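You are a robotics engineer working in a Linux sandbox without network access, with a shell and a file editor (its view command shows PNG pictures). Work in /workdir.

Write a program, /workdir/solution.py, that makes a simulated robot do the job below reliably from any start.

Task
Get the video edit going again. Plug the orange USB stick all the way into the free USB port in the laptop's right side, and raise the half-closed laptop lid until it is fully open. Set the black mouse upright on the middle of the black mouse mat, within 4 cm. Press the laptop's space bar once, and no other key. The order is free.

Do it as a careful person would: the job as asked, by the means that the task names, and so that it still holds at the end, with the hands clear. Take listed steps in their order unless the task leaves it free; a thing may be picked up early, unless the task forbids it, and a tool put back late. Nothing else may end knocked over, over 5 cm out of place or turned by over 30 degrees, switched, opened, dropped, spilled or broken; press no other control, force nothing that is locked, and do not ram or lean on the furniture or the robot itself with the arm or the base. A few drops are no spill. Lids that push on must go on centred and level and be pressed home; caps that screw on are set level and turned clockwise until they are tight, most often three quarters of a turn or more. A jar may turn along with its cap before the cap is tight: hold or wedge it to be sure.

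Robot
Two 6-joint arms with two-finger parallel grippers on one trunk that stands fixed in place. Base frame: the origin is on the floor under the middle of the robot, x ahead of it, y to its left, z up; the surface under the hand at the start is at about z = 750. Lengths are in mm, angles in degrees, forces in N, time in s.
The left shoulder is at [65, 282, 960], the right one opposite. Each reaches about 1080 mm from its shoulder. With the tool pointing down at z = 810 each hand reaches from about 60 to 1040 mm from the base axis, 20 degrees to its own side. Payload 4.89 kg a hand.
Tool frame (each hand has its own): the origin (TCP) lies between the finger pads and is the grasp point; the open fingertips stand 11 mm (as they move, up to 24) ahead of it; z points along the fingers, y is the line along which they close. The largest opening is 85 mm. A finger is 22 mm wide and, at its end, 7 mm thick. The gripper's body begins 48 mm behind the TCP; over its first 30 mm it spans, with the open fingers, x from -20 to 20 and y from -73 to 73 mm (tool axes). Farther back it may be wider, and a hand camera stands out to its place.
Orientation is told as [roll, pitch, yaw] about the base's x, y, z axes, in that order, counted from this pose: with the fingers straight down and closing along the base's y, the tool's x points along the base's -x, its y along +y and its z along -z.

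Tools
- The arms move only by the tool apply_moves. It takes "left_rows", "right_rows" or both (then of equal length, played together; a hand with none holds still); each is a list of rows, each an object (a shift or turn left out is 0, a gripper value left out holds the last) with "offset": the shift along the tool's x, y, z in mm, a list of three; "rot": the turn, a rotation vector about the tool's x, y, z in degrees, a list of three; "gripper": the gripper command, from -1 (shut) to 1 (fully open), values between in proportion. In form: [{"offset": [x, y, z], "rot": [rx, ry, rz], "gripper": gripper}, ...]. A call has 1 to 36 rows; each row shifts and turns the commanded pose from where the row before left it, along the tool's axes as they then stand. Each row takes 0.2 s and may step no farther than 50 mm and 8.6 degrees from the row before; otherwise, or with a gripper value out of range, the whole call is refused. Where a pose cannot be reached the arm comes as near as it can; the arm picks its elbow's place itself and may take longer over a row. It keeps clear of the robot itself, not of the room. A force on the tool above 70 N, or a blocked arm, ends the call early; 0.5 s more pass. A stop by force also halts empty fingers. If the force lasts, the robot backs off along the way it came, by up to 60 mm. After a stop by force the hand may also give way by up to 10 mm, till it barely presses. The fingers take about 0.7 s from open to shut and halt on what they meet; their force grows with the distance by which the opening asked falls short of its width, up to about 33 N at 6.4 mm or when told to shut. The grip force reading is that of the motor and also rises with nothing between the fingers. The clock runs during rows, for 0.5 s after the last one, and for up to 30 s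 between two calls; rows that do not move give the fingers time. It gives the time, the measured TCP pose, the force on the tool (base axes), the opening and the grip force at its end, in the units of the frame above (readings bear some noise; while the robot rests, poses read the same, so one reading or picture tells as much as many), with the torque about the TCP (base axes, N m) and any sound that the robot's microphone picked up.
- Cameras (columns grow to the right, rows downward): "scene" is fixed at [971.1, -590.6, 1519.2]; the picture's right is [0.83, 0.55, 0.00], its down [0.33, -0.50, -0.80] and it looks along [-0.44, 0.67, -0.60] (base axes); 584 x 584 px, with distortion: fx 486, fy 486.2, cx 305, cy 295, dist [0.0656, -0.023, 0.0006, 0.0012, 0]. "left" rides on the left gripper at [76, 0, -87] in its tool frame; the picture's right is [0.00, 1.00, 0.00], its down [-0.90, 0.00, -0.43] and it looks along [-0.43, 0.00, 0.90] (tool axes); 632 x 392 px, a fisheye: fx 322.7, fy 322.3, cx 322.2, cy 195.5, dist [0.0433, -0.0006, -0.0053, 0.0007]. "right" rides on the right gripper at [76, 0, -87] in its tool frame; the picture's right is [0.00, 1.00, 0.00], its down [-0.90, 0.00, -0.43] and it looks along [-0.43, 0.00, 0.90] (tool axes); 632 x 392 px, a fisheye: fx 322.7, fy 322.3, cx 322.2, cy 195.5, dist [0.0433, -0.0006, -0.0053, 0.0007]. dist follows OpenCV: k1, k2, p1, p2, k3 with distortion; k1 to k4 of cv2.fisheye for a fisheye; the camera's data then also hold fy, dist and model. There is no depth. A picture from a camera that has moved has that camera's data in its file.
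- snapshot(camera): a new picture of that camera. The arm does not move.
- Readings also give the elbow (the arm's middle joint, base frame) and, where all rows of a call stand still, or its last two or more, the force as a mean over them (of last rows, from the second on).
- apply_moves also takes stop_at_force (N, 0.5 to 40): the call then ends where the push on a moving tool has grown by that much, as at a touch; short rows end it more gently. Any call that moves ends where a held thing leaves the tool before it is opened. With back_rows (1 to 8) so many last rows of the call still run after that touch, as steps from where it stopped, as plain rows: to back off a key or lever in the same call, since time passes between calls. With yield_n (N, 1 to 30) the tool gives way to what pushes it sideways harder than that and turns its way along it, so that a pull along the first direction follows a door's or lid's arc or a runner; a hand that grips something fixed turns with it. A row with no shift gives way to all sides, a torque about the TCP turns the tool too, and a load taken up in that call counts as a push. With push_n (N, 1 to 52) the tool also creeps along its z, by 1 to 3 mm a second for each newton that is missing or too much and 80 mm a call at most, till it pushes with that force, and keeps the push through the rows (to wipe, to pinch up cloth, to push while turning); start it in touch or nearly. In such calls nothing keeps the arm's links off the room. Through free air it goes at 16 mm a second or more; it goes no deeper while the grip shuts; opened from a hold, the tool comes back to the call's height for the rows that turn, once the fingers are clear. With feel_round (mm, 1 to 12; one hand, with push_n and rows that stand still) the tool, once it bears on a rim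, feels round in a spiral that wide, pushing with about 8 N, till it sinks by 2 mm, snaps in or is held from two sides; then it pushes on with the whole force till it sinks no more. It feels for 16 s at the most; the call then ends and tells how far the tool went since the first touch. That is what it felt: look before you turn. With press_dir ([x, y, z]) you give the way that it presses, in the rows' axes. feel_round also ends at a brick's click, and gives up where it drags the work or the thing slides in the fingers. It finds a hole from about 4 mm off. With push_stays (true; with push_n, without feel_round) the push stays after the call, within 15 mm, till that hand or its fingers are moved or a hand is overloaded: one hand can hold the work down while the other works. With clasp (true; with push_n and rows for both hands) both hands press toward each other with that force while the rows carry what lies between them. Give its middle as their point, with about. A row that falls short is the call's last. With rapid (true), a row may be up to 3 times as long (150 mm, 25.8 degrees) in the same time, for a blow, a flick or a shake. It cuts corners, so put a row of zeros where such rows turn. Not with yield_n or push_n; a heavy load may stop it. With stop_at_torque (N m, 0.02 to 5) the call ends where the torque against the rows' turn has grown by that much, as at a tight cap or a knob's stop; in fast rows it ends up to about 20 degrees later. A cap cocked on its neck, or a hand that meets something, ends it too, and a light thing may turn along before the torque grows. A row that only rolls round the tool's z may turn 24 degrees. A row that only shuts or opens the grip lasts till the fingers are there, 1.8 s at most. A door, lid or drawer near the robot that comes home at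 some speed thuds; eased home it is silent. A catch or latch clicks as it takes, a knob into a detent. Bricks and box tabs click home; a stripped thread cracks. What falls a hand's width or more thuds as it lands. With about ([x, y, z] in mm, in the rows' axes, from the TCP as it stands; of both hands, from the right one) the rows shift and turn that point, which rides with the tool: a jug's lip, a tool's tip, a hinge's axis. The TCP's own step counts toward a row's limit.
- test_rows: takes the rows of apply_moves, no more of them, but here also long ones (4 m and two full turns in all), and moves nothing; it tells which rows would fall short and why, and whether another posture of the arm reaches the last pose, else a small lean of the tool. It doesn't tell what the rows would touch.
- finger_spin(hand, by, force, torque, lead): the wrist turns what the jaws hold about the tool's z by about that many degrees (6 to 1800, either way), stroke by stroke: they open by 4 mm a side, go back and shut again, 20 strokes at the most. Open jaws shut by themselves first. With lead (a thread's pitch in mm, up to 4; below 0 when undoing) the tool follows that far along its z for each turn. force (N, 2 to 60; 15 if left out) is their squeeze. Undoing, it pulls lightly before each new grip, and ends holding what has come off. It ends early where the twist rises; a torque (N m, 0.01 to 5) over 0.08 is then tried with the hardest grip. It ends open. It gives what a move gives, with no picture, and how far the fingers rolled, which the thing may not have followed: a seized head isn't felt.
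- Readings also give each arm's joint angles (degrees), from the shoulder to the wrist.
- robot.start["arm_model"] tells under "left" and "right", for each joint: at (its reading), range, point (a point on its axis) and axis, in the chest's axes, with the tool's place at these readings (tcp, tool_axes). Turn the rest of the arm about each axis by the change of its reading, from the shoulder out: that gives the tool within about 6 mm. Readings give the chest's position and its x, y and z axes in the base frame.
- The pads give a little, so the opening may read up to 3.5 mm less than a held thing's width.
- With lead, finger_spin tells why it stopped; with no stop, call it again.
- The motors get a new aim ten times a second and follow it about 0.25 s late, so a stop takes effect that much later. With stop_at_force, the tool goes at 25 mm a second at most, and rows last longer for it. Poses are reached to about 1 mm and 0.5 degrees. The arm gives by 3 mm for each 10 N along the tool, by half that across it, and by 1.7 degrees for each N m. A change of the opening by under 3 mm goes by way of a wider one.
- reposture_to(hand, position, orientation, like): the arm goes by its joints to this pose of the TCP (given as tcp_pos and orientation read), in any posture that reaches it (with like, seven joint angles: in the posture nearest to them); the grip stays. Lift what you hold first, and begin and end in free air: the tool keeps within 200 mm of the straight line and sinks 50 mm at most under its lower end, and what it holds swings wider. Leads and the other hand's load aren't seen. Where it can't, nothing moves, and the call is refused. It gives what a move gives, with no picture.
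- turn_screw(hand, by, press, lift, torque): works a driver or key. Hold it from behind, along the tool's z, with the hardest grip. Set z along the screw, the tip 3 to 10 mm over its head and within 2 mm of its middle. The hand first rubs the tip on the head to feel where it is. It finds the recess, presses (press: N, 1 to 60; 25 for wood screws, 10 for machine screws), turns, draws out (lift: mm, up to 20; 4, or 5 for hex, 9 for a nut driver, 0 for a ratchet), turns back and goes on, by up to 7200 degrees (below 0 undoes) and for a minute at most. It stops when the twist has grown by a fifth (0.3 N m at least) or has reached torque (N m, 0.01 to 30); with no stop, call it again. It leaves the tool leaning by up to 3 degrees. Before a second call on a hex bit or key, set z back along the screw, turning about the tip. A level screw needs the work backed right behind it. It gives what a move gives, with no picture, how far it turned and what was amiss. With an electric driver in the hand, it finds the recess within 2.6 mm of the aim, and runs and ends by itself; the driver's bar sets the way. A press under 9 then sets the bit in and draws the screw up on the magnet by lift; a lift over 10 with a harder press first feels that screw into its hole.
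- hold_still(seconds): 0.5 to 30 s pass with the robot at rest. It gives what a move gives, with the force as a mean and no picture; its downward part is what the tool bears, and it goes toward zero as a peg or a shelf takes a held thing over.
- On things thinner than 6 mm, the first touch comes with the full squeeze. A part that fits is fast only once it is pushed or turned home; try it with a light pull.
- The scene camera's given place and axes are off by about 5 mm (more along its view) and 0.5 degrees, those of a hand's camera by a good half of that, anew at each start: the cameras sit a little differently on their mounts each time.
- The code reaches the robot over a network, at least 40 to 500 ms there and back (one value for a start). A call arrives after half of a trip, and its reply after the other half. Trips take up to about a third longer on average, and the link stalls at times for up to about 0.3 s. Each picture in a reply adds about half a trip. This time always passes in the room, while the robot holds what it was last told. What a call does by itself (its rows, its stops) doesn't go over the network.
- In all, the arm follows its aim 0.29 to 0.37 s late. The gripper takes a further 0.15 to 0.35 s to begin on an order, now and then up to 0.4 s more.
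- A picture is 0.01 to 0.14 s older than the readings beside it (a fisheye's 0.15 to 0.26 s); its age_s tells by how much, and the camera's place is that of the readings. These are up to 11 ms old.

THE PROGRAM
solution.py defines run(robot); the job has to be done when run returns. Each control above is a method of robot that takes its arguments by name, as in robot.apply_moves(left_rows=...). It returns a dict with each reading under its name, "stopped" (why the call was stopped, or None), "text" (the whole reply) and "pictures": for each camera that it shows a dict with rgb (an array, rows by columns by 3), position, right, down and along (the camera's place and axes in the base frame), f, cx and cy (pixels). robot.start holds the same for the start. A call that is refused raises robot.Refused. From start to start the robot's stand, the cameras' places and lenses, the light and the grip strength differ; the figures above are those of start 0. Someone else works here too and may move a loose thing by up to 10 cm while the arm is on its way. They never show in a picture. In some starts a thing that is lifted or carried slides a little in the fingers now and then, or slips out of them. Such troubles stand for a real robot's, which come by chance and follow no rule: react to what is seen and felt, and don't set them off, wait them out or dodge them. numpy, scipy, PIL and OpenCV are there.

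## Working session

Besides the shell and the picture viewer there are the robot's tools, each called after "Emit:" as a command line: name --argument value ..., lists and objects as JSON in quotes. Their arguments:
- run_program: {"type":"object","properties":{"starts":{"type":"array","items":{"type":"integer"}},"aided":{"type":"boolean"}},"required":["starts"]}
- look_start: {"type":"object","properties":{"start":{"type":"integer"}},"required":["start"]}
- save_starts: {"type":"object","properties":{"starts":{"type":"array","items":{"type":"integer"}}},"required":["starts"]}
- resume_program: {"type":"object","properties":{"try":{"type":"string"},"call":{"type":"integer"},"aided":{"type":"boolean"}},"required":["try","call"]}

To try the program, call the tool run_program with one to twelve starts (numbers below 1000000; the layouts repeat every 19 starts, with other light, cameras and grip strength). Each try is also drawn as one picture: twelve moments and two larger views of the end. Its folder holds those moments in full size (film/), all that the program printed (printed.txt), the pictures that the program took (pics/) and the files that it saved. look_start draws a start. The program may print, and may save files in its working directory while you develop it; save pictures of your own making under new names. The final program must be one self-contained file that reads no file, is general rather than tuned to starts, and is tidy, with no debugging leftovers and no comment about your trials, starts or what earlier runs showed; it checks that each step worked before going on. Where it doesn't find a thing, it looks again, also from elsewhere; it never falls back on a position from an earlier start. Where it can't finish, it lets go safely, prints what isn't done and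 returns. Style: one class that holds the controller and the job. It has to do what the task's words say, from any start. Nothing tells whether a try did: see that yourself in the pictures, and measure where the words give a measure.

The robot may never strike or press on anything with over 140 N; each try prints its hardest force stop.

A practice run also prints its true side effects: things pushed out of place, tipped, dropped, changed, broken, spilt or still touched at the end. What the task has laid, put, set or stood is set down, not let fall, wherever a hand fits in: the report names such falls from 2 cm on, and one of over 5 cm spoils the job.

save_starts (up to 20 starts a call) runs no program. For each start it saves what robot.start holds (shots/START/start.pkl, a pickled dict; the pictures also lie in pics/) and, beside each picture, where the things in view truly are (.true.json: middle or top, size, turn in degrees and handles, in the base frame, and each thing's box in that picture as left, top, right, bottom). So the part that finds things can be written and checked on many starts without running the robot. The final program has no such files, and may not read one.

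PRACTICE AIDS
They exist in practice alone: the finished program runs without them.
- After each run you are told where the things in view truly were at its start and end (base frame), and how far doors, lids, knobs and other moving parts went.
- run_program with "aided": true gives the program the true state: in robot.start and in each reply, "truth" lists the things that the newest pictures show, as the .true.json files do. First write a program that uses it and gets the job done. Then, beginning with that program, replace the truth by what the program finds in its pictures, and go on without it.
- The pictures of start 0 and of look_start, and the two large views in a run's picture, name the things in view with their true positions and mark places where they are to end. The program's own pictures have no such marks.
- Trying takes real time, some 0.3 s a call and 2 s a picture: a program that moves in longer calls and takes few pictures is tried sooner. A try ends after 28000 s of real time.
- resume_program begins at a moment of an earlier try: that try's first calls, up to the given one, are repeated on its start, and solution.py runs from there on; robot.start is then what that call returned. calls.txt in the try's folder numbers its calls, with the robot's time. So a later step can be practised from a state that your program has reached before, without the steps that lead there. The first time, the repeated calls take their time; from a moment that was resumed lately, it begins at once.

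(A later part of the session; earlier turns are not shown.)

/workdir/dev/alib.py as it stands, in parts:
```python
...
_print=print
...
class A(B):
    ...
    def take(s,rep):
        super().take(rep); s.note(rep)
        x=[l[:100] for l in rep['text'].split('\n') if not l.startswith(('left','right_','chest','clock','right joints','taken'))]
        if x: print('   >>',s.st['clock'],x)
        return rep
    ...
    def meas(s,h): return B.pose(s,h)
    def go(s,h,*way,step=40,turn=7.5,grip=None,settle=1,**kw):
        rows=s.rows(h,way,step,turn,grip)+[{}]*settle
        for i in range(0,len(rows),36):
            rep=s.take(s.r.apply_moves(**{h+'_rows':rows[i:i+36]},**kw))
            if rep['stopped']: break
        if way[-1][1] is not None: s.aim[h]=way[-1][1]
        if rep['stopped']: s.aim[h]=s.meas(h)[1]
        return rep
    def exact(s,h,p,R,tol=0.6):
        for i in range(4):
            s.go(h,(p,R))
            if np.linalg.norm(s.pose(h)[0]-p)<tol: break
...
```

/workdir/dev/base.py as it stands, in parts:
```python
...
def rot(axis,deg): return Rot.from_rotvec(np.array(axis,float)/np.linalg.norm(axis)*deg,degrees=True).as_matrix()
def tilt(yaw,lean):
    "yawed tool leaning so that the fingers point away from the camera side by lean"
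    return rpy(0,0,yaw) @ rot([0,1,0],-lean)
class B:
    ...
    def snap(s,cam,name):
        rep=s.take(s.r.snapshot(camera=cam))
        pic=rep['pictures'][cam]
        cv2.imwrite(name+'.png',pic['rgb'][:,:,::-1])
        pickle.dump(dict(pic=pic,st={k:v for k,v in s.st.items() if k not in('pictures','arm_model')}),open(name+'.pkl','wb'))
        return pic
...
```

```bash
cd /workdir; ls; cat dev/base.py dev/alib.py
```

```text
dev
mont.py
pics
runs
shots
solution.py
start0
tr.py
import numpy as np, cv2, pickle
from scipy.spatial.transform import Rotation as Rot
DOWN = np.diag([-1.0, 1.0, -1.0])
def rpy(r=0,p=0,y=0): return Rot.from_euler('xyz',[r,p,y],degrees=True).as_matrix() @ DOWN
def rot(axis,deg): return Rot.from_rotvec(np.array(axis,float)/np.linalg.norm(axis)*deg,degrees=True).as_matrix()
def tilt(yaw,lean):
    "yawed tool leaning so that the fingers point away from the camera side by lean"
    return rpy(0,0,yaw) @ rot([0,1,0],-lean)
class B:
    def __init__(s,robot):
        s.r=robot; s.st=dict(robot.start); s.n=0; s.last=robot.start
    def take(s,rep):
        s.last=rep; s.st.update(rep); return rep
    def pose(s,h):
        return np.array(s.st[h+'_tcp_pos'],float), rpy(*s.st[h+'_orientation'])
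    def rows(s,h,way,step=40,turn=7.5,grip=None):
        p,R=s.pose(h); out=[]
        for q,Q in way:
            q=np.array(q,float); Q=R if Q is None else Q
            v=Rot.from_matrix(R.T@Q).as_rotvec(degrees=True)
            n=max(1,int(np.ceil(max(np.linalg.norm(q-p)/step,np.linalg.norm(v)/turn))))
            for i in range(n):
                row={'offset':(R.T@(q-p)/n).tolist(),'rot':(v/n).tolist()}
                if grip is not None: row['gripper']=grip
                out.append(row); R=R@Rot.from_rotvec(v/n,degrees=True).as_matrix()
            p=q
        return out
    def go(s,h,*way,step=40,turn=7.5,grip=None,settle=1,**kw):
        rows=s.rows(h,way,step,turn,grip)+[{}]*settle
        for i in range(0,len(rows),36):
            rep=s.take(s.r.apply_moves(**{h+'_rows':rows[i:i+36]},**kw))
            if rep['stopped']: break
        p,R=s.pose(h)
        print(h,'at',p,s.st[h+'_orientation'],'F',s.st[h+'_force'],'w',s.st[h+'_gripper_width'],'j',s.st[h+'_joint angles'],rep['stopped'],'t',s.st['clock'])
        return rep
    def grip(s,h,g):
        rep=s.take(s.r.apply_moves(**{h+'_rows':[{'gripper':g}]}))
        print(h,'grip',s.st[h+'_gripper_width'],s.st[h+'_gripper_force'],s.st[h+'_force'],rep['stopped'])
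        return rep
    def snap(s,cam,name):
        rep=s.take(s.r.snapshot(camera=cam))
        pic=rep['pictures'][cam]
        cv2.imwrite(name+'.png',pic['rgb'][:,:,::-1])
        pickle.dump(dict(pic=pic,st={k:v for k,v in s.st.items() if k not in('pictures','arm_model')}),open(name+'.pkl','wb'))
        return pic
    def truth(s,name):
        return s.T.get(name)
np.set_printoptions(suppress=True,precision=2)
_log=open('log.txt','w',buffering=1)
_print=print
def print(*a): _print(*a,file=_log)
class A(B):
    def __init__(s,robot):
        super().__init__(robot); s.T={}; s.note(robot.start)
        s.aim={h:rpy(*s.st[h+'_orientation']) for h in('left','right')}
    def note(s,rep):
        for t in rep.get('truth') or []: s.T[t['name']]=t
    def take(s,rep):
        super().take(rep); s.note(rep)
        x=[l[:100] for l in rep['text'].split('\n') if not l.startswith(('left','right_','chest','clock','right joints','taken'))]
        if x: print('   >>',s.st['clock'],x)
        return rep
    def pose(s,h): return np.array(s.st[h+'_tcp_pos'],float), s.aim[h]
    def meas(s,h): return B.pose(s,h)
    def go(s,h,*way,step=40,turn=7.5,grip=None,settle=1,**kw):
        rows=s.rows(h,way,step,turn,grip)+[{}]*settle
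        for i in range(0,len(rows),36):
            rep=s.take(s.r.apply_moves(**{h+'_rows':rows[i:i+36]},**kw))
            if rep['stopped']: break
        if way[-1][1] is not None: s.aim[h]=way[-1][1]
        if rep['stopped']: s.aim[h]=s.meas(h)[1]
        return rep
    def exact(s,h,p,R,tol=0.6):
        for i in range(4):
            s.go(h,(p,R))
            if np.linalg.norm(s.pose(h)[0]-p)<tol: break
    def c(s,n): return np.array(s.T[n]['centre'])
    def inhand(s,n,tag):
        s.snap('right',tag)
        p,R=s.meas('right'); t=s.T[n]
        print(tag,s.st['clock'],n,'in hand',R.T@(s.c(n)-p),'world',t['centre'],t['yaw'],t['tilt'],'w',s.st['right_gripper_width'])
```

```bash
cd /workdir; cat dev/a1.py; cat dev/k5.py; ls runs; cat dev/crop.py
```

```text
np.set_printoptions(suppress=True,precision=2)
_log=open('log.txt','w',buffering=1)
_print=print
def print(*a): _print(*a,file=_log)
class A(B):
    def __init__(s,robot):
        super().__init__(robot); s.T={}; s.note(robot.start)
        s.aim={h:rpy(*s.st[h+'_orientation']) for h in('left','right')}
    def note(s,rep):
        for t in rep.get('truth') or []: s.T[t['name']]=t
    def take(s,rep):
        super().take(rep); s.note(rep)
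        x=[l[:100] for l in rep['text'].split('\n') if not l.startswith(('left','right_','chest','clock','right joints','taken'))]
        if x: print('   >>',s.st['clock'],x)
        return rep
    def pose(s,h): return np.array(s.st[h+'_tcp_pos'],float), s.aim[h]
    def meas(s,h): return B.pose(s,h)
    def go(s,h,*way,step=40,turn=7.5,grip=None,settle=1,**kw):
        rows=s.rows(h,way,step,turn,grip)+[{}]*settle
        for i in range(0,len(rows),36):
            rep=s.take(s.r.apply_moves(**{h+'_rows':rows[i:i+36]},**kw))
            if rep['stopped']: break
        if way[-1][1] is not None: s.aim[h]=way[-1][1]
        if rep['stopped']: s.aim[h]=s.meas(h)[1]
        return rep
    def exact(s,h,p,R,tol=0.6):
        for i in range(4):
            s.go(h,(p,R))
            if np.linalg.norm(s.pose(h)[0]-p)<tol: break
    def c(s,n): return np.array(s.T[n]['centre'])
    def inhand(s,n,tag):
        s.snap('right',tag)
        p,R=s.meas('right'); t=s.T[n]
        print(tag,s.st['clock'],n,'in hand',R.T@(s.c(n)-p),'world',t['centre'],t['yaw'],t['tilt'],'w',s.st['right_gripper_width'])
def run(robot):
    b=A(robot)
    b.go('left',([560,220,1050],tilt(0,25))); b.snap('left','L0')
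    piv=np.array(b.T['laptop lid']['pivot']); O=piv-[926,250,809]
    b.go('left',(O+[610,250,930],tilt(0,30))); b.snap('left','L1')
    R=tilt(0,60)
    def tcp(a,r=215):
        a=np.radians(a); return piv+r*np.array([-np.cos(a),0,np.sin(a)])-R@np.array([-11,0,24.])
    b.go('left',(O+[620,250,870],R),grip=-1); b.snap('left','L2')
    b.go('left',(tcp(10),R))
    b.go('left',*[(tcp(a),R) for a in range(14,116,4)],step=20)
    b.go('left',*[(tcp(a),R) for a in np.arange(114.5,128,0.5)],settle=0,stop_at_force=2.5)
    p,_=b.pose('left'); t=p+R@[-11,0,24]-piv; print('lid stop at',np.degrees(np.arctan2(t[2],-t[0])),b.st['left_force'])
    b.go('left',(p+[-50,0,30],R),(O+[760,250,940],tilt(0,0)),grip=1); b.snap('left','L3')
    print('lid',b.T['laptop lid']['now'],b.T['laptop lid']['pivot'])
    b.go('left',(O+[700,250,950],tilt(0,45))); b.snap('left','L4')
    b.go('left',(O+[810,257,860],tilt(0,10))); b.snap('left','L5')
    n=np.array([-np.sin(np.radians(12)),0,np.cos(np.radians(12))])
    R=tilt(0,40); key=b.c('space bar')+n; tip=R@np.array([11,0,24.])
    b.go('left',(key+n*20-tip,R),grip=-1,settle=4); b.exact('left',key+n*6-tip,R)
    b.take(robot.apply_moves(left_rows=[{'offset':list(-R.T@n*3.4)}]*3+[{'offset':list(R.T@n*20)}],stop_at_force=4,back_rows=1))
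    b.go('left',(key+n*30-tip,R))
    R=rot([0,1,0],-12)@tilt(0,0); rest=O+[750,365,777]
    b.go('left',(rest+n*50,R),(rest+n*32,R))
    b.go('left',(rest+n*18,R),step=1,stop_at_force=3,settle=0); print('deck',b.pose('left')[0]-n*24)
    b.take(robot.apply_moves(left_rows=[{}]*3,push_n=15,push_stays=True)); print('hold',b.st['left_force'])
    b.go('right',([560,-130,1100],tilt(0,0))); b.snap('right','R0')
    b.go('right',(O+[720,-40,950],tilt(90,10)),(O+[815,40,850],rot([0,1,0],-12)@tilt(90,40))); b.snap('right','R1')
    b.go('right',(O+[820,55,815],rot([0,1,0],-12)@tilt(90,40))); b.snap('right','R2')
    b.go('right',(O+[815,60,830],rot([0,1,0],-12)@tilt(90,0))); b.snap('right','R3')
    port=O+[826.3,71.5,787.6]
    for k in range(3):
        for j in range(3):
            c=b.c('usb stick'); yaw=b.T['usb stick']['yaw']+90; R=tilt((yaw+90)%360-90-0.01,0)
            p,Q=b.pose('right')
            b.go('right',([p[0],p[1]-20*(j==0),max(p[2],850)],Q),(c+R[:,0]*7+[0,0,80],R),grip=0); b.snap('right','S%d%d'%(k,j))
            print('stick',b.T['usb stick'])
            if np.linalg.norm(b.c('usb stick')-c)<3: break
        g=c+R[:,0]*7; g[2]=775.2
        b.exact('right',g+[0,0,12],R); b.snap('right','T%d'%k); print('stick',b.c('usb stick'))
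        b.go('right',(g,R),step=4,stop_at_force=4); b.grip('right',-1)
        b.inhand('usb stick','G%d'%k)
        if b.st['right_gripper_width']<12: b.grip('right',0); continue
        b.go('right',(g+[0,0,18],R)); b.inhand('usb stick','H%d'%k)
        if b.st['right_gripper_width']<12: b.grip('right',0); continue
        R=rot([0,1,0],-12)@tilt(90,0); tip=np.array([-32.5,0,21.2])
        b.go('right',(O+[730,-20,793],tilt(90,0)),(port+[0,-25,0]-R@tip,R)); b.inhand('usb stick','I%d'%k)
        if b.st['right_gripper_width']<12: b.grip('right',0); continue
        b.exact('right',port+[0,-4,0]-R@tip,R); b.inhand('usb stick','J%d'%k)
        if b.st['right_gripper_width']<12: b.grip('right',0); continue
        r=b.go('right',(port+[0,14,0]-R@tip,R),step=1,stop_at_force=6,settle=0); p,Q=b.meas('right'); print('tip-port',p+Q@tip-port,b.st['right_force'])
        if (p+Q@tip-port)[1]<3:
            b.take(robot.apply_moves(right_rows=[{}]*3,push_n=10,press_dir=[-1,0,0],feel_round=3)); p,Q=b.meas('right'); print('felt',p+Q@tip-port,b.st['right_force'],b.st['right_orientation'])
        b.take(robot.apply_moves(right_rows=[{'offset':[-1,0,0]}]*14,stop_at_force=20)); p,Q=b.meas('right'); print('pushed',p+Q@tip-port,b.st['right_force'],b.st['right_orientation'])
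        b.aim['right']=Q; b.inhand('usb stick','K%d'%k)
        b.grip('right',0); p,R=b.pose('right'); b.go('right',(p-R[:,2]*50,R)); b.snap('right','Q'); print(b.c('usb stick')-O,b.T['laptop lid']['pivot']-O)
        break
    p,R=b.pose('left'); b.go('left',(p+n*60,R),([520,330,1000],tilt(0,0)))
    for k in range(3):
        for j in range(3):
            c=b.c('computer mouse'); R=tilt(b.T['computer mouse']['yaw']+90,0); p,Q=b.pose('right')
            b.go('right',([p[0]-30,p[1]-30,900],Q),([c[0],c[1],900],R),grip=1); b.snap('right','M%d%d'%(k,j)); print('mouse',b.T['computer mouse'])
            if np.linalg.norm(b.c('computer mouse')-c)<3: break
        g=c+R[:,0]*5; g[2]=773
        b.exact('right',g+[0,0,40],R,1.5); b.snap('right','N%d'%k)
        b.go('right',(g,R),step=10,stop_at_force=5); b.grip('right',-1); b.inhand('computer mouse','O%d'%k)
        if b.st['right_gripper_width']<50: b.grip('right',1); continue
        m=np.array(b.T['mouse mat'].get('top') or b.T['mouse mat']['centre']); m[2]=791
        b.go('right',(g+[0,0,18],R),(m+R[:,0]*5,R)); b.inhand('computer mouse','P%d'%k)
        if b.st['right_gripper_width']<50: b.grip('right',1); continue
        b.go('right',(m+R[:,0]*5-[0,0,25],R),step=2,stop_at_force=3,settle=0); b.grip('right',1)
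        b.go('right',(m+[-30,0,150],R)); b.snap('right','Z'); print('mouse',b.T['computer mouse'])
        break
def run(robot):
    b=A(robot)
    n=np.array([-np.sin(np.radians(12)),0,np.cos(np.radians(12))])
    key=np.array([758.7,207,789.0]); TL=rot([0,1,0],-12)
    R=tilt(0,40); d=R.T@n
    def mv(x): return {'offset':list(d*x)}
    def g(w): return {'gripper':w/42.5-1}
    am=lambda rows,**k: b.take(robot.apply_moves(left_rows=rows,**k))
    S={'v10':(0,24,5,lambda:am([mv(-2)]*5+[mv(20)])),
       'v16':(0,24,5,lambda:am([mv(-3.3)]*3+[mv(20)])),
       'v25':(0,24,5,lambda:am([mv(-5)]*2+[mv(20)])),
       'pushn':(0,24,4,lambda:am([{}],push_n=6,press_dir=list(-d))),
       'open16':(66,17.5,5,lambda:am([mv(-3.3)]*3+[mv(20)])),
       'fingers':(80,13.1,2.5,lambda:am([g(45),mv(20)]))}
    for name,(w,t,h,f) in S.items():
        tip=R@np.array([11,0,t]); out=[]
        for i in range(25):
            b.go('left',(key+n*15-tip,R),grip=w/42.5-1,settle=3 if (i==0 or name=='fingers') else 0)
            b.exact('left',key+n*h-tip,R,0.8)
            r=f(); out.append(str(r['text'].count('click'))+('!' if r['stopped'] else ''))
        b.go('left',(key+n*30-tip,R)); b.snap('left',name)
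        _print(name,' '.join(out),b.c('space bar'))
        key[0]=b.c('space bar')[0]-0.2
002_start0
003_start0
004_start0
005_start0
006_start0
007_start0
008_start0
009_start1
009_start2
009_start3
010_start10
010_start11
010_start12
010_start13
010_start4
010_start5
010_start6
010_start7
010_start8
010_start9
011_start10
012_start10
013_start10
014_start10
015_start10
import sys,cv2,numpy as np
# crop.py out cols scale gamma file:x0,y0,x1,y1 ...
out,cols,sc,g=sys.argv[1],int(sys.argv[2]),float(sys.argv[3]),float(sys.argv[4])
ims=[]
for a in sys.argv[5:]:
    f,*r=a.split(':'); im=cv2.imread(f)
    if r:
        x0,y0,x1,y1=map(int,r[0].split(',')); im=im[y0:y1,x0:x1]
    im=cv2.resize(im.astype(np.float32),None,fx=sc,fy=sc,interpolation=cv2.INTER_CUBIC).clip(0,255)
    im=(255*(im/255)**g).astype(np.uint8)
    cv2.putText(im,f.split('/')[-1][:-4],(5,15),0,0.5,(0,255,0),1); ims.append(im)
H=max(i.shape[0] for i in ims); W=max(i.shape[1] for i in ims)
ims=[np.pad(i,((0,H-i.shape[0]),(0,W-i.shape[1]),(0,0))) for i in ims]
while len(ims)%cols: ims.append(np.zeros_like(ims[0]))
cv2.imwrite(out,np.vstack([np.hstack(ims[j:j+cols]) for j in range(0,len(ims),cols)]))
```

View /workdir/start0/pics/000_scene.png

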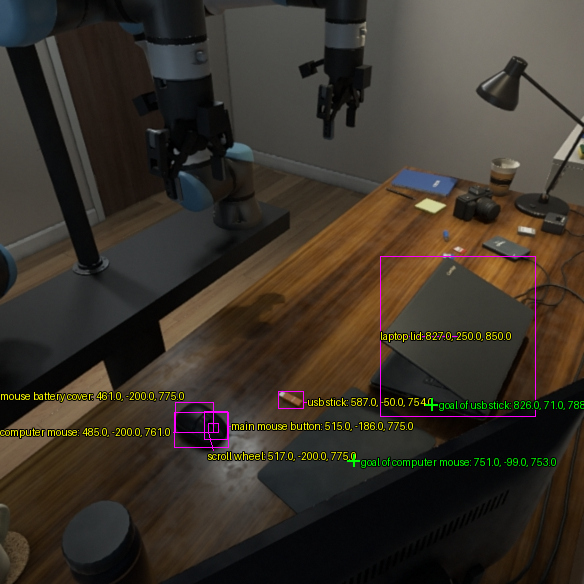

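```bash
cd /workdir; python dev/crop.py dev/v.png 3 0.8 1 runs/010_start4/L{0,1,2,3,4,5}.png runs/010_start4/R{0,1,2}.png; ls runs/010_start4 runs/010_start4/*/ | head -120; cat shots/0/pics/000_scene.true.json 2>/dev/null | head -c 5000 || ls shots/0
```

```text
runs/010_start4:
G0.pkl
G0.png
H0.pkl
H0.png
I0.pkl
I0.png
J0.pkl
J0.png
K0.pkl
K0.png
L0.pkl
L0.png
L1.pkl
L1.png
L2.pkl
L2.png
L3.pkl
L3.png
L4.pkl
L4.png
L5.pkl
L5.png
M00.pkl
M00.png
N0.pkl
N0.png
O0.pkl
O0.png
P0.pkl
P0.png
Q.pkl
Q.png
R0.pkl
R0.png
R1.pkl
R1.png
R2.pkl
R2.png
R3.pkl
R3.png
S00.pkl
S00.png
T0.pkl
T0.png
Z.pkl
Z.png
calls.txt
film
film.png
log.txt
pics
printed.txt
solution.py

runs/010_start4/film/:
00_0s.png
01_14s.png
02_19s.png
03_30s.png
04_42s.png
05_48s.png
06_61s.png
07_68s.png
08_83s.png
09_94s.png
10_100s.png
11_111s.png

runs/010_start4/pics/:
000_left.json
000_left.png
000_right.json
000_right.png
000_scene.json
000_scene.png
002_left.json
002_left.png
004_left.json
004_left.png
007_left.json
007_left.png
014_left.json
014_left.png
017_left.json
017_left.png
019_left.json
019_left.png
031_right.json
031_right.png
033_right.json
033_right.png
036_right.json
036_right.png
038_right.json
038_right.png
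041_right.json
041_right.png
046_right.json
046_right.png
050_right.json
050_right.png
052_right.json
052_right.png
055_right.json
055_right.png
060_right.json
060_right.png
066_right.json
066_right.png
069_right.json
069_right.png
073_right.json
073_right.png
079_right.json
079_right.png
083_right.json
083_right.png
085_right.json
085_right.png
{"time_s": 0.0, "things": [{"name": "usb stick", "centre": [587.0, -50.0, 754.0], "size": [17.0, 8.0, 51.0], "yaw": 90.0, "tilt": 90, "foot_top_z": [750.0, 758.0], "box": [278, 391, 303, 408]}, {"name": "laptop lid", "centre": [827.0, 250.0, 850.0], "handles": [[712.0, 250.0, 888.0]], "moves": "turns", "axis": [0.0, 1.0, 0.0], "pivot": [926.0, 250.0, 809.0], "now": 30.0, "shut_open": [0.0, 108.0], "box": [380, 256, 535, 416]}, {"name": "computer mouse", "centre": [485.0, -200.0, 761.0], "size": [67.0, 110.0, 22.0], "yaw": -90.0, "tilt": 0, "foot_top_z": [750.0, 772.0], "box": [174, 412, 228, 447]}, {"name": "mouse mat", "top": [751.0, -99.0, 753.0], "size": [250.0, 170.0], "yaw": -99.0}, {"name": "mouse battery cover", "centre": [461.0, -200.0, 775.0], "size": [61.0, 60.0, 31.0], "yaw": -90.0, "tilt": 0, "foot_top_z": [759.0, 791.0], "box": [175, 402, 213, 432]}, {"name": "main mouse button", "centre": [515.0, -186.0, 775.0], "handles": [[515.0, -181.0, 779.0]], "moves": "slides", "axis": [0.0, 0.0, -1.0], "now": -0.0, "shut_open": [0.0, 1.0], "box": [204, 411, 227, 439]}, {"name": "scroll wheel", "centre": [517.0, -200.0, 775.0], "handles": [[517.0, -200.0, 786.0]], "moves": "turns", "axis": [0.0, 1.0, 0.0], "pivot": [517.0, -200.0, 775.0], "now": -0.0, "shut_open": [0.0, 360.0], "box": [208, 423, 218, 432]}]}
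```

View /workdir/dev/v.png

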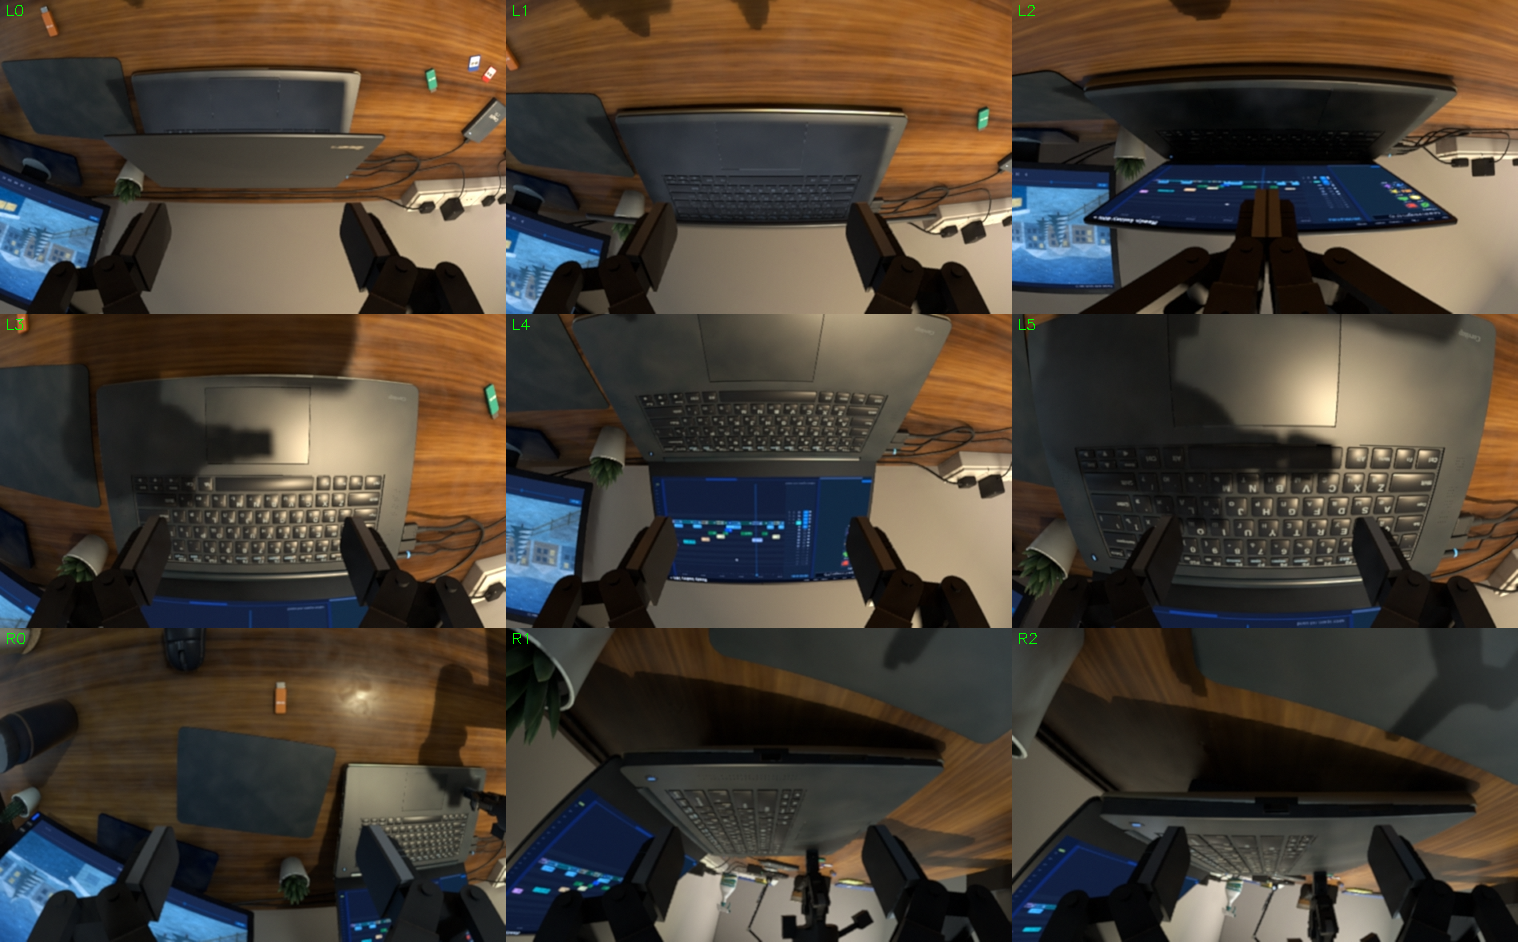

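```bash
cd /workdir; cat > dev/k6.py <<'EOF'
def run(robot):
    b=A(robot)
    n=np.array([-np.sin(np.radians(12)),0,np.cos(np.radians(12))])
    key=np.array([758.7,207,789.0]); TL=rot([0,1,0],-12)
    def g(w): return {'gripper':w/42.5-1}
    am=lambda rows,**k: b.take(robot.apply_moves(left_rows=rows,**k))
    R0=tilt(0,40)
    R1=rot(TL@[1,0,0],30)@R0
    def low(R,w,t):
        c=[np.array([x,y,t]) for x in(-11,11) for y in(-w/2-7,w/2+7)]
        return min((R@p for p in c),key=lambda v:v@n)
    S={'roll16':(R1,0,24,1.5,16,0),'roll20':(R1,0,24,1.5,20,0),'ext':(R0,62,18.6,1.0,35,0)}
    for name,(R,w,t,h,w2,dy) in S.items():
        tip=low(R,w,t); out=[]
        if name=='ext': tip=R@np.array([11,0,t])
        b.go('left',(key+n*25-tip,R),grip=w/42.5-1,settle=4)
        for i in range(20):
            b.go('left',(key+n*8-tip,R),settle=0)
            b.exact('left',key+n*h-tip,R,0.6)
            r=am([g(w2)]); f=np.array(b.st['left_force'])@n
            r2=am([g(w)])
            out.append('%d%d%s(%.0f)'%(r['text'].count('click'),r2['text'].count('click'),'!' if r['stopped'] else '',f))
        b.go('left',(key+n*30-tip,R)); b.snap('left',name)
        _print(name,' '.join(out),b.c('space bar'))
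        key[0]=b.c('space bar')[0]-0.2
EOF
cat dev/base.py dev/alib.py dev/k6.py > solution.py
```

```text
(no output)
```

Emit:
resume_program --try "010_start10" --call 16 --aided true

```text
start 10: the program ran to its end; ended at 487 s after 323 calls; force stops 2, the hardest at 70 N; side effects: none; picture: runs/016_start10/film.png
truly, at the start (base frame, mm): usb stick middle [537.0, -100.0, 754.0], turned 90.0 degrees; laptop lid middle [777.0, 200.0, 850.0], turned to 30.0 degrees (shut 0.0, open 108.0); computer mouse middle [435.0, -250.0, 761.0], turned -90.0 degrees; mouse mat top [701.0, -149.0, 753.0], turned -99.0 degrees; main mouse button middle [465.0, -236.0, 775.0], slid to -0.0 (shut 0.0, open 1.0); scroll wheel middle [467.0, -250.0, 775.0], turned to -0.0 degrees (shut 0.0, open 360.0); menu mouse button middle [465.0, -265.0, 774.0], slid to -0.0 (shut 0.0, open 1.0); mouse battery cover middle [411.0, -250.0, 775.0], turned -90.0 degrees; flask lid middle [550.0, -520.0, 922.0], turned -90.0 degrees; monitor screen middle [863.0, -381.0, 970.0], turned to -0.1 degrees (shut 0.0, open 20.0)
truly, at the end (base frame, mm): usb stick middle [537.0, -100.0, 754.0], turned 90.0 degrees; laptop lid middle [943.0, 200.0, 893.0], turned to 135.0 degrees (shut 0.0, open 108.0); computer mouse middle [435.0, -250.0, 761.0], turned -90.0 degrees; mouse mat top [701.0, -149.0, 753.0], turned -99.0 degrees; space bar middle [761.0, 207.0, 788.0], slid to -0.0 (shut 0.0, open 1.0); letter b key middle [779.0, 214.0, 792.0], slid to -0.0 (shut 0.0, open 1.0); letter n key middle [779.0, 195.0, 792.0], slid to -0.0 (shut 0.0, open 1.0); laptop middle [768.0, 200.0, 781.0], turned -90.0 degrees; letter v key middle [779.0, 233.0,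 792.0], slid to -0.0 (shut 0.0, open 1.0); letter m key middle [779.0, 177.0, 792.0], slid to -0.0 (shut 0.0, open 1.0); letter h key middle [798.0, 205.0, 795.0], slid to -0.0 (shut 0.0, open 1.0); letter g key middle [798.0, 223.0, 795.0], slid to -0.0 (shut 0.0, open 1.0); letter j key middle [798.0, 186.0, 795.0], slid to -0.0 (shut 0.0, open 1.0); letter c key middle [779.0, 251.0, 792.0], slid to -0.0 (shut 0.0, open 1.0); letter f key middle [798.0, 242.0, 795.0], slid to -0.0 (shut 0.0, open 1.0); comma key middle [779.0, 158.0, 792.0], slid to -0.0 (shut 0.0, open 1.0)
truly, parts that move: laptop lid turns from 0 (shut) to 108 (open) degrees: 30 at the start, 30 to 135 on the way, 135 at the end; main mouse button slides from 0 (shut) to 1 (open) mm: -0 at the start, -0 to -0 on the way, -0 at the end; scroll wheel turns from 0 (shut) to 360 (open) degrees: -0 at the start, -0 to -0 on the way, -0 at the end; menu mouse button slides from 0 (shut) to 1 (open) mm: -0 at the start, -0 to -0 on the way, -0 at the end; monitor screen turns from 0 (shut) to 20 (open) degrees: -0.1 at the start, -0.1 to -0.1 on the way, -0.1 at the end; space bar slides from 0 (shut) to 1 (open) mm: -0 at the start, -0 to 1.3 on the way, -0 at the end; letter b key slides from 0 (shut) to 1 (open) mm: -0 at the start, -0 to -0 on the way, -0 at the end; letter n key slides from 0 (shut) to 1 (open) mm: -0 at the start, -0 to -0 on the way, -0 at the end
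roll16 21(1) 20(2) 20(1) 20(3) 20(0) 31(2) 20(3) 20(2) 21(1) 20(3) 20(1) 21(0) 30(3) 30(1) 21(1) 31(1) 21(2) 20(2) 21(1) 20(1) [758. 207. 788.]
roll20 20(2) 20(2) 20(2) 31(3) 21(2) 21(2) 20(2) 21(2) 40(3) 30(2) 20(2) 31(2) 40(4) 21(3) 21(1) 21(4) 20(2) 21(2) 31(3) 21(3) [759. 207. 788.]
ext 44(4) 41(4) 44(3) 44(3) 41(5) 44(3) 43(3) 43(4) 43!(2) 43(2) 43(3) 43(2) 43(2) 43(3) 42!(2) 44(2) 43(3) 43(3) 43(2) 43(4) [761. 207. 788.]
```

```bash
cd /workdir; cat > dev/k7.py <<'EOF'
def run(robot):
    b=A(robot)
    n=np.array([-np.sin(np.radians(12)),0,np.cos(np.radians(12))])
    key=np.array([758.7,207,789.0])
    am=lambda rows,**k: b.take(robot.apply_moves(left_rows=rows,**k))
    R=tilt(0,40); d=R.T@n; tip=R@np.array([11,0,24.])
    b.go('left',(key+n*25-tip,R),grip=-1,settle=4); b.exact('left',key+n*1-tip,R,0.6)
    sg=-1; out=[]; q=0
    for i in range(110):
        r=am([{'offset':list(d*sg*0.15)}]); c=r['text'].count('click')
        p,Q=b.meas('left'); z=(p+Q@[11,0,24]-key)@n
        b.take(robot.snapshot(camera='left')); q=b.T['space bar']['now']
        out.append('%.1f/%.1f%s'%(-z,abs(q),'*'*c))
        if q>1.15: sg=1
        if q<0.25: sg=-1
    _print(' '.join(out))
    b.go('left',(key+n*30-tip,R))
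EOF
cat dev/base.py dev/alib.py dev/k7.py > solution.py
```

```text
(no output)
```

Emit:
resume_program --try "010_start10" --call 16 --aided true

```text
start 10: the program ran to its end; ended at 160 s after 223 calls; force stops 0; side effects: none; picture: runs/017_start10/film.png
truly, at the start (base frame, mm): usb stick middle [537.0, -100.0, 754.0], turned 90.0 degrees; laptop lid middle [777.0, 200.0, 850.0], turned to 30.0 degrees (shut 0.0, open 108.0); computer mouse middle [435.0, -250.0, 761.0], turned -90.0 degrees; mouse mat top [701.0, -149.0, 753.0], turned -99.0 degrees; main mouse button middle [465.0, -236.0, 775.0], slid to -0.0 (shut 0.0, open 1.0); scroll wheel middle [467.0, -250.0, 775.0], turned to -0.0 degrees (shut 0.0, open 360.0); menu mouse button middle [465.0, -265.0, 774.0], slid to -0.0 (shut 0.0, open 1.0); mouse battery cover middle [411.0, -250.0, 775.0], turned -90.0 degrees; flask lid middle [550.0, -520.0, 922.0], turned -90.0 degrees; monitor screen middle [863.0, -381.0, 970.0], turned to -0.1 degrees (shut 0.0, open 20.0)
truly, at the end (base frame, mm): usb stick middle [537.0, -100.0, 754.0], turned 90.0 degrees; laptop lid middle [941.0, 200.0, 893.0], turned to 135.0 degrees (shut 0.0, open 108.0); computer mouse middle [435.0, -250.0, 761.0], turned -90.0 degrees; mouse mat top [701.0, -149.0, 753.0], turned -99.0 degrees; space bar middle [758.0, 207.0, 788.0], slid to -0.0 (shut 0.0, open 1.0); letter b key middle [777.0, 214.0, 792.0], slid to -0.0 (shut 0.0, open 1.0); letter n key middle [777.0, 195.0, 792.0], slid to -0.0 (shut 0.0, open 1.0); laptop middle [765.0, 200.0, 781.0], turned -90.0 degrees; letter v key middle [777.0, 233.0, 792.0], slid to -0.0 (shut 0.0, open 1.0); letter m key middle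 [777.0, 177.0, 792.0], slid to -0.0 (shut 0.0, open 1.0); letter h key middle [795.0, 205.0, 796.0], slid to -0.0 (shut 0.0, open 1.0); letter g key middle [795.0, 223.0, 796.0], slid to -0.0 (shut 0.0, open 1.0); letter j key middle [795.0, 186.0, 796.0], slid to -0.0 (shut 0.0, open 1.0); letter c key middle [777.0, 251.0, 792.0], slid to -0.0 (shut 0.0, open 1.0); comma key middle [777.0, 158.0, 792.0], slid to -0.0 (shut 0.0, open 1.0); letter f key middle [795.0, 242.0, 796.0], slid to -0.0 (shut 0.0, open 1.0)
truly, parts that move: laptop lid turns from 0 (shut) to 108 (open) degrees: 30 at the start, 30 to 135 on the way, 135 at the end; main mouse button slides from 0 (shut) to 1 (open) mm: -0 at the start, -0 to -0 on the way, -0 at the end; scroll wheel turns from 0 (shut) to 360 (open) degrees: -0 at the start, -0 to -0 on the way, -0 at the end; menu mouse button slides from 0 (shut) to 1 (open) mm: -0 at the start, -0 to -0 on the way, -0 at the end; monitor screen turns from 0 (shut) to 20 (open) degrees: -0.1 at the start, -0.1 to -0.1 on the way, -0.1 at the end; space bar slides from 0 (shut) to 1 (open) mm: -0 at the start, -0 to 1.3 on the way, -0 at the end; letter b key slides from 0 (shut) to 1 (open) mm: -0 at the start, -0 to -0 on the way, -0 at the end; letter n key slides from 0 (shut) to 1 (open) mm: -0 at the start, -0 to -0 on the way, -0 at the end
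-1.0/0.0 -1.0/0.0 -1.0/0.0 -1.0/0.0 -1.0/0.0 -0.1/0.0 -0.1/0.0 -0.1/0.0 -0.1/0.0 -0.1/0.0 -0.1/0.0 -0.1/0.0 -0.1/0.0 0.6/0.7 0.7/0.8* 0.7/0.8 0.7/0.8 0.7/0.8 1.1/1.3 1.0/1.2 0.9/1.1 0.9/1.1 0.9/1.1 0.9/1.1 0.9/1.1 0.2/0.1 0.2/0.3 0.2/0.3 0.7/0.8* 0.6/0.8 0.6/0.8 0.7/0.8 1.2/1.3 1.2/1.2 1.0/1.1 1.0/1.1 1.0/1.1 0.8/0.9 0.8/0.9 0.8/0.9 0.8/0.9 -0.2/0.0 0.6/0.7 0.8/0.8 0.8/0.7 0.8/0.7 0.8/0.7 0.8/0.7 0.8/0.7 0.8/0.7 1.2/1.3* 1.1/1.2 1.0/1.1 1.0/1.1 1.0/1.1 -0.2/0.0 -0.2/0.0 0.6/0.7 0.8/0.8* 0.7/0.8 0.7/0.8 0.7/0.8 1.2/1.3 1.1/1.3 1.1/1.1 0.9/1.1 0.9/1.1 0.9/1.1 0.9/1.1 0.9/1.1 0.0/0.0 0.6/0.7 0.7/0.8* 0.7/0.8 0.7/0.8 0.7/0.8 0.7/0.7 0.7/0.8 1.2/1.3 1.1/1.2 1.0/1.1 1.0/1.1 1.0/1.1 1.0/1.1 1.0/1.1 1.0/1.1 1.0/1.1 1.0/1.1 -0.2/0.0 0.6/0.7 0.7/0.8* 0.7/0.8 0.7/0.8 0.7/0.8 0.7/0.8 0.7/0.8 0.7/0.8 0.7/0.8 0.7/0.7 1.3/1.3** 1.3/1.3 1.3/1.3 1.2/1.3* 1.2/1.3 1.2/1.3 1.2/1.3 1.1/0.9** 0.9/0.8 1.0/0.8 0.0/0.0
```

```bash
cd /workdir; cat > dev/k8.py <<'EOF'
def run(robot):
    b=A(robot)
    n=np.array([-np.sin(np.radians(12)),0,np.cos(np.radians(12))])
    key=np.array([758.7,207,789.0]); TL=rot([0,1,0],-12)
    am=lambda rows,**k: b.take(robot.apply_moves(left_rows=rows,**k))
    def low(R,w=0,t=24):
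        c=[R@np.array([x,y,t]) for x in(-11,11) for y in(-w/2-7,w/2+7)]
        m=min(v@n for v in c); return np.mean([v for v in c if v@n<m+0.05],0)
    def ori(lean,roll,yaw): return TL@rot([1,0,0],roll)@tilt(yaw,lean)
    S={'edge28':ori(28,0,0),'c28_20':ori(28,20,0),'c28_20_y25':ori(28,20,25),'c20_8':ori(20,8,-10),'c50_20':ori(50,20,10),'c-20_20':ori(-20,20,10)}
    for name,R in S.items():
      for sp,F in((3.2,3),):
        tip=low(R); out=[]; d=R.T@n
        b.go('left',(key+n*25-tip,R),grip=-1,settle=4)
        for i in range(40):
            b.go('left',(key+n*(4+i%5*0.4)+[0,(i%7-3)*2,0]-tip,R),settle=0)
            r=am([{'offset':list(-d*sp)}]*4+[{'offset':list(d*20)}],stop_at_force=F,back_rows=1)
            out.append('%d'%r['text'].count('click')+('!' if '70' in (r['stopped'] or '') else ''))
            b.aim['left']=b.meas('left')[1] if i%10==9 else R
        b.go('left',(key+n*30-tip,R)); b.snap('left',name)
        _print(name,sp,F,''.join(out),b.c('space bar'))
        key[0]=b.c('space bar')[0]-0.2
EOF
cat dev/base.py dev/alib.py dev/k8.py > solution.py
```

```text
(no output)
```

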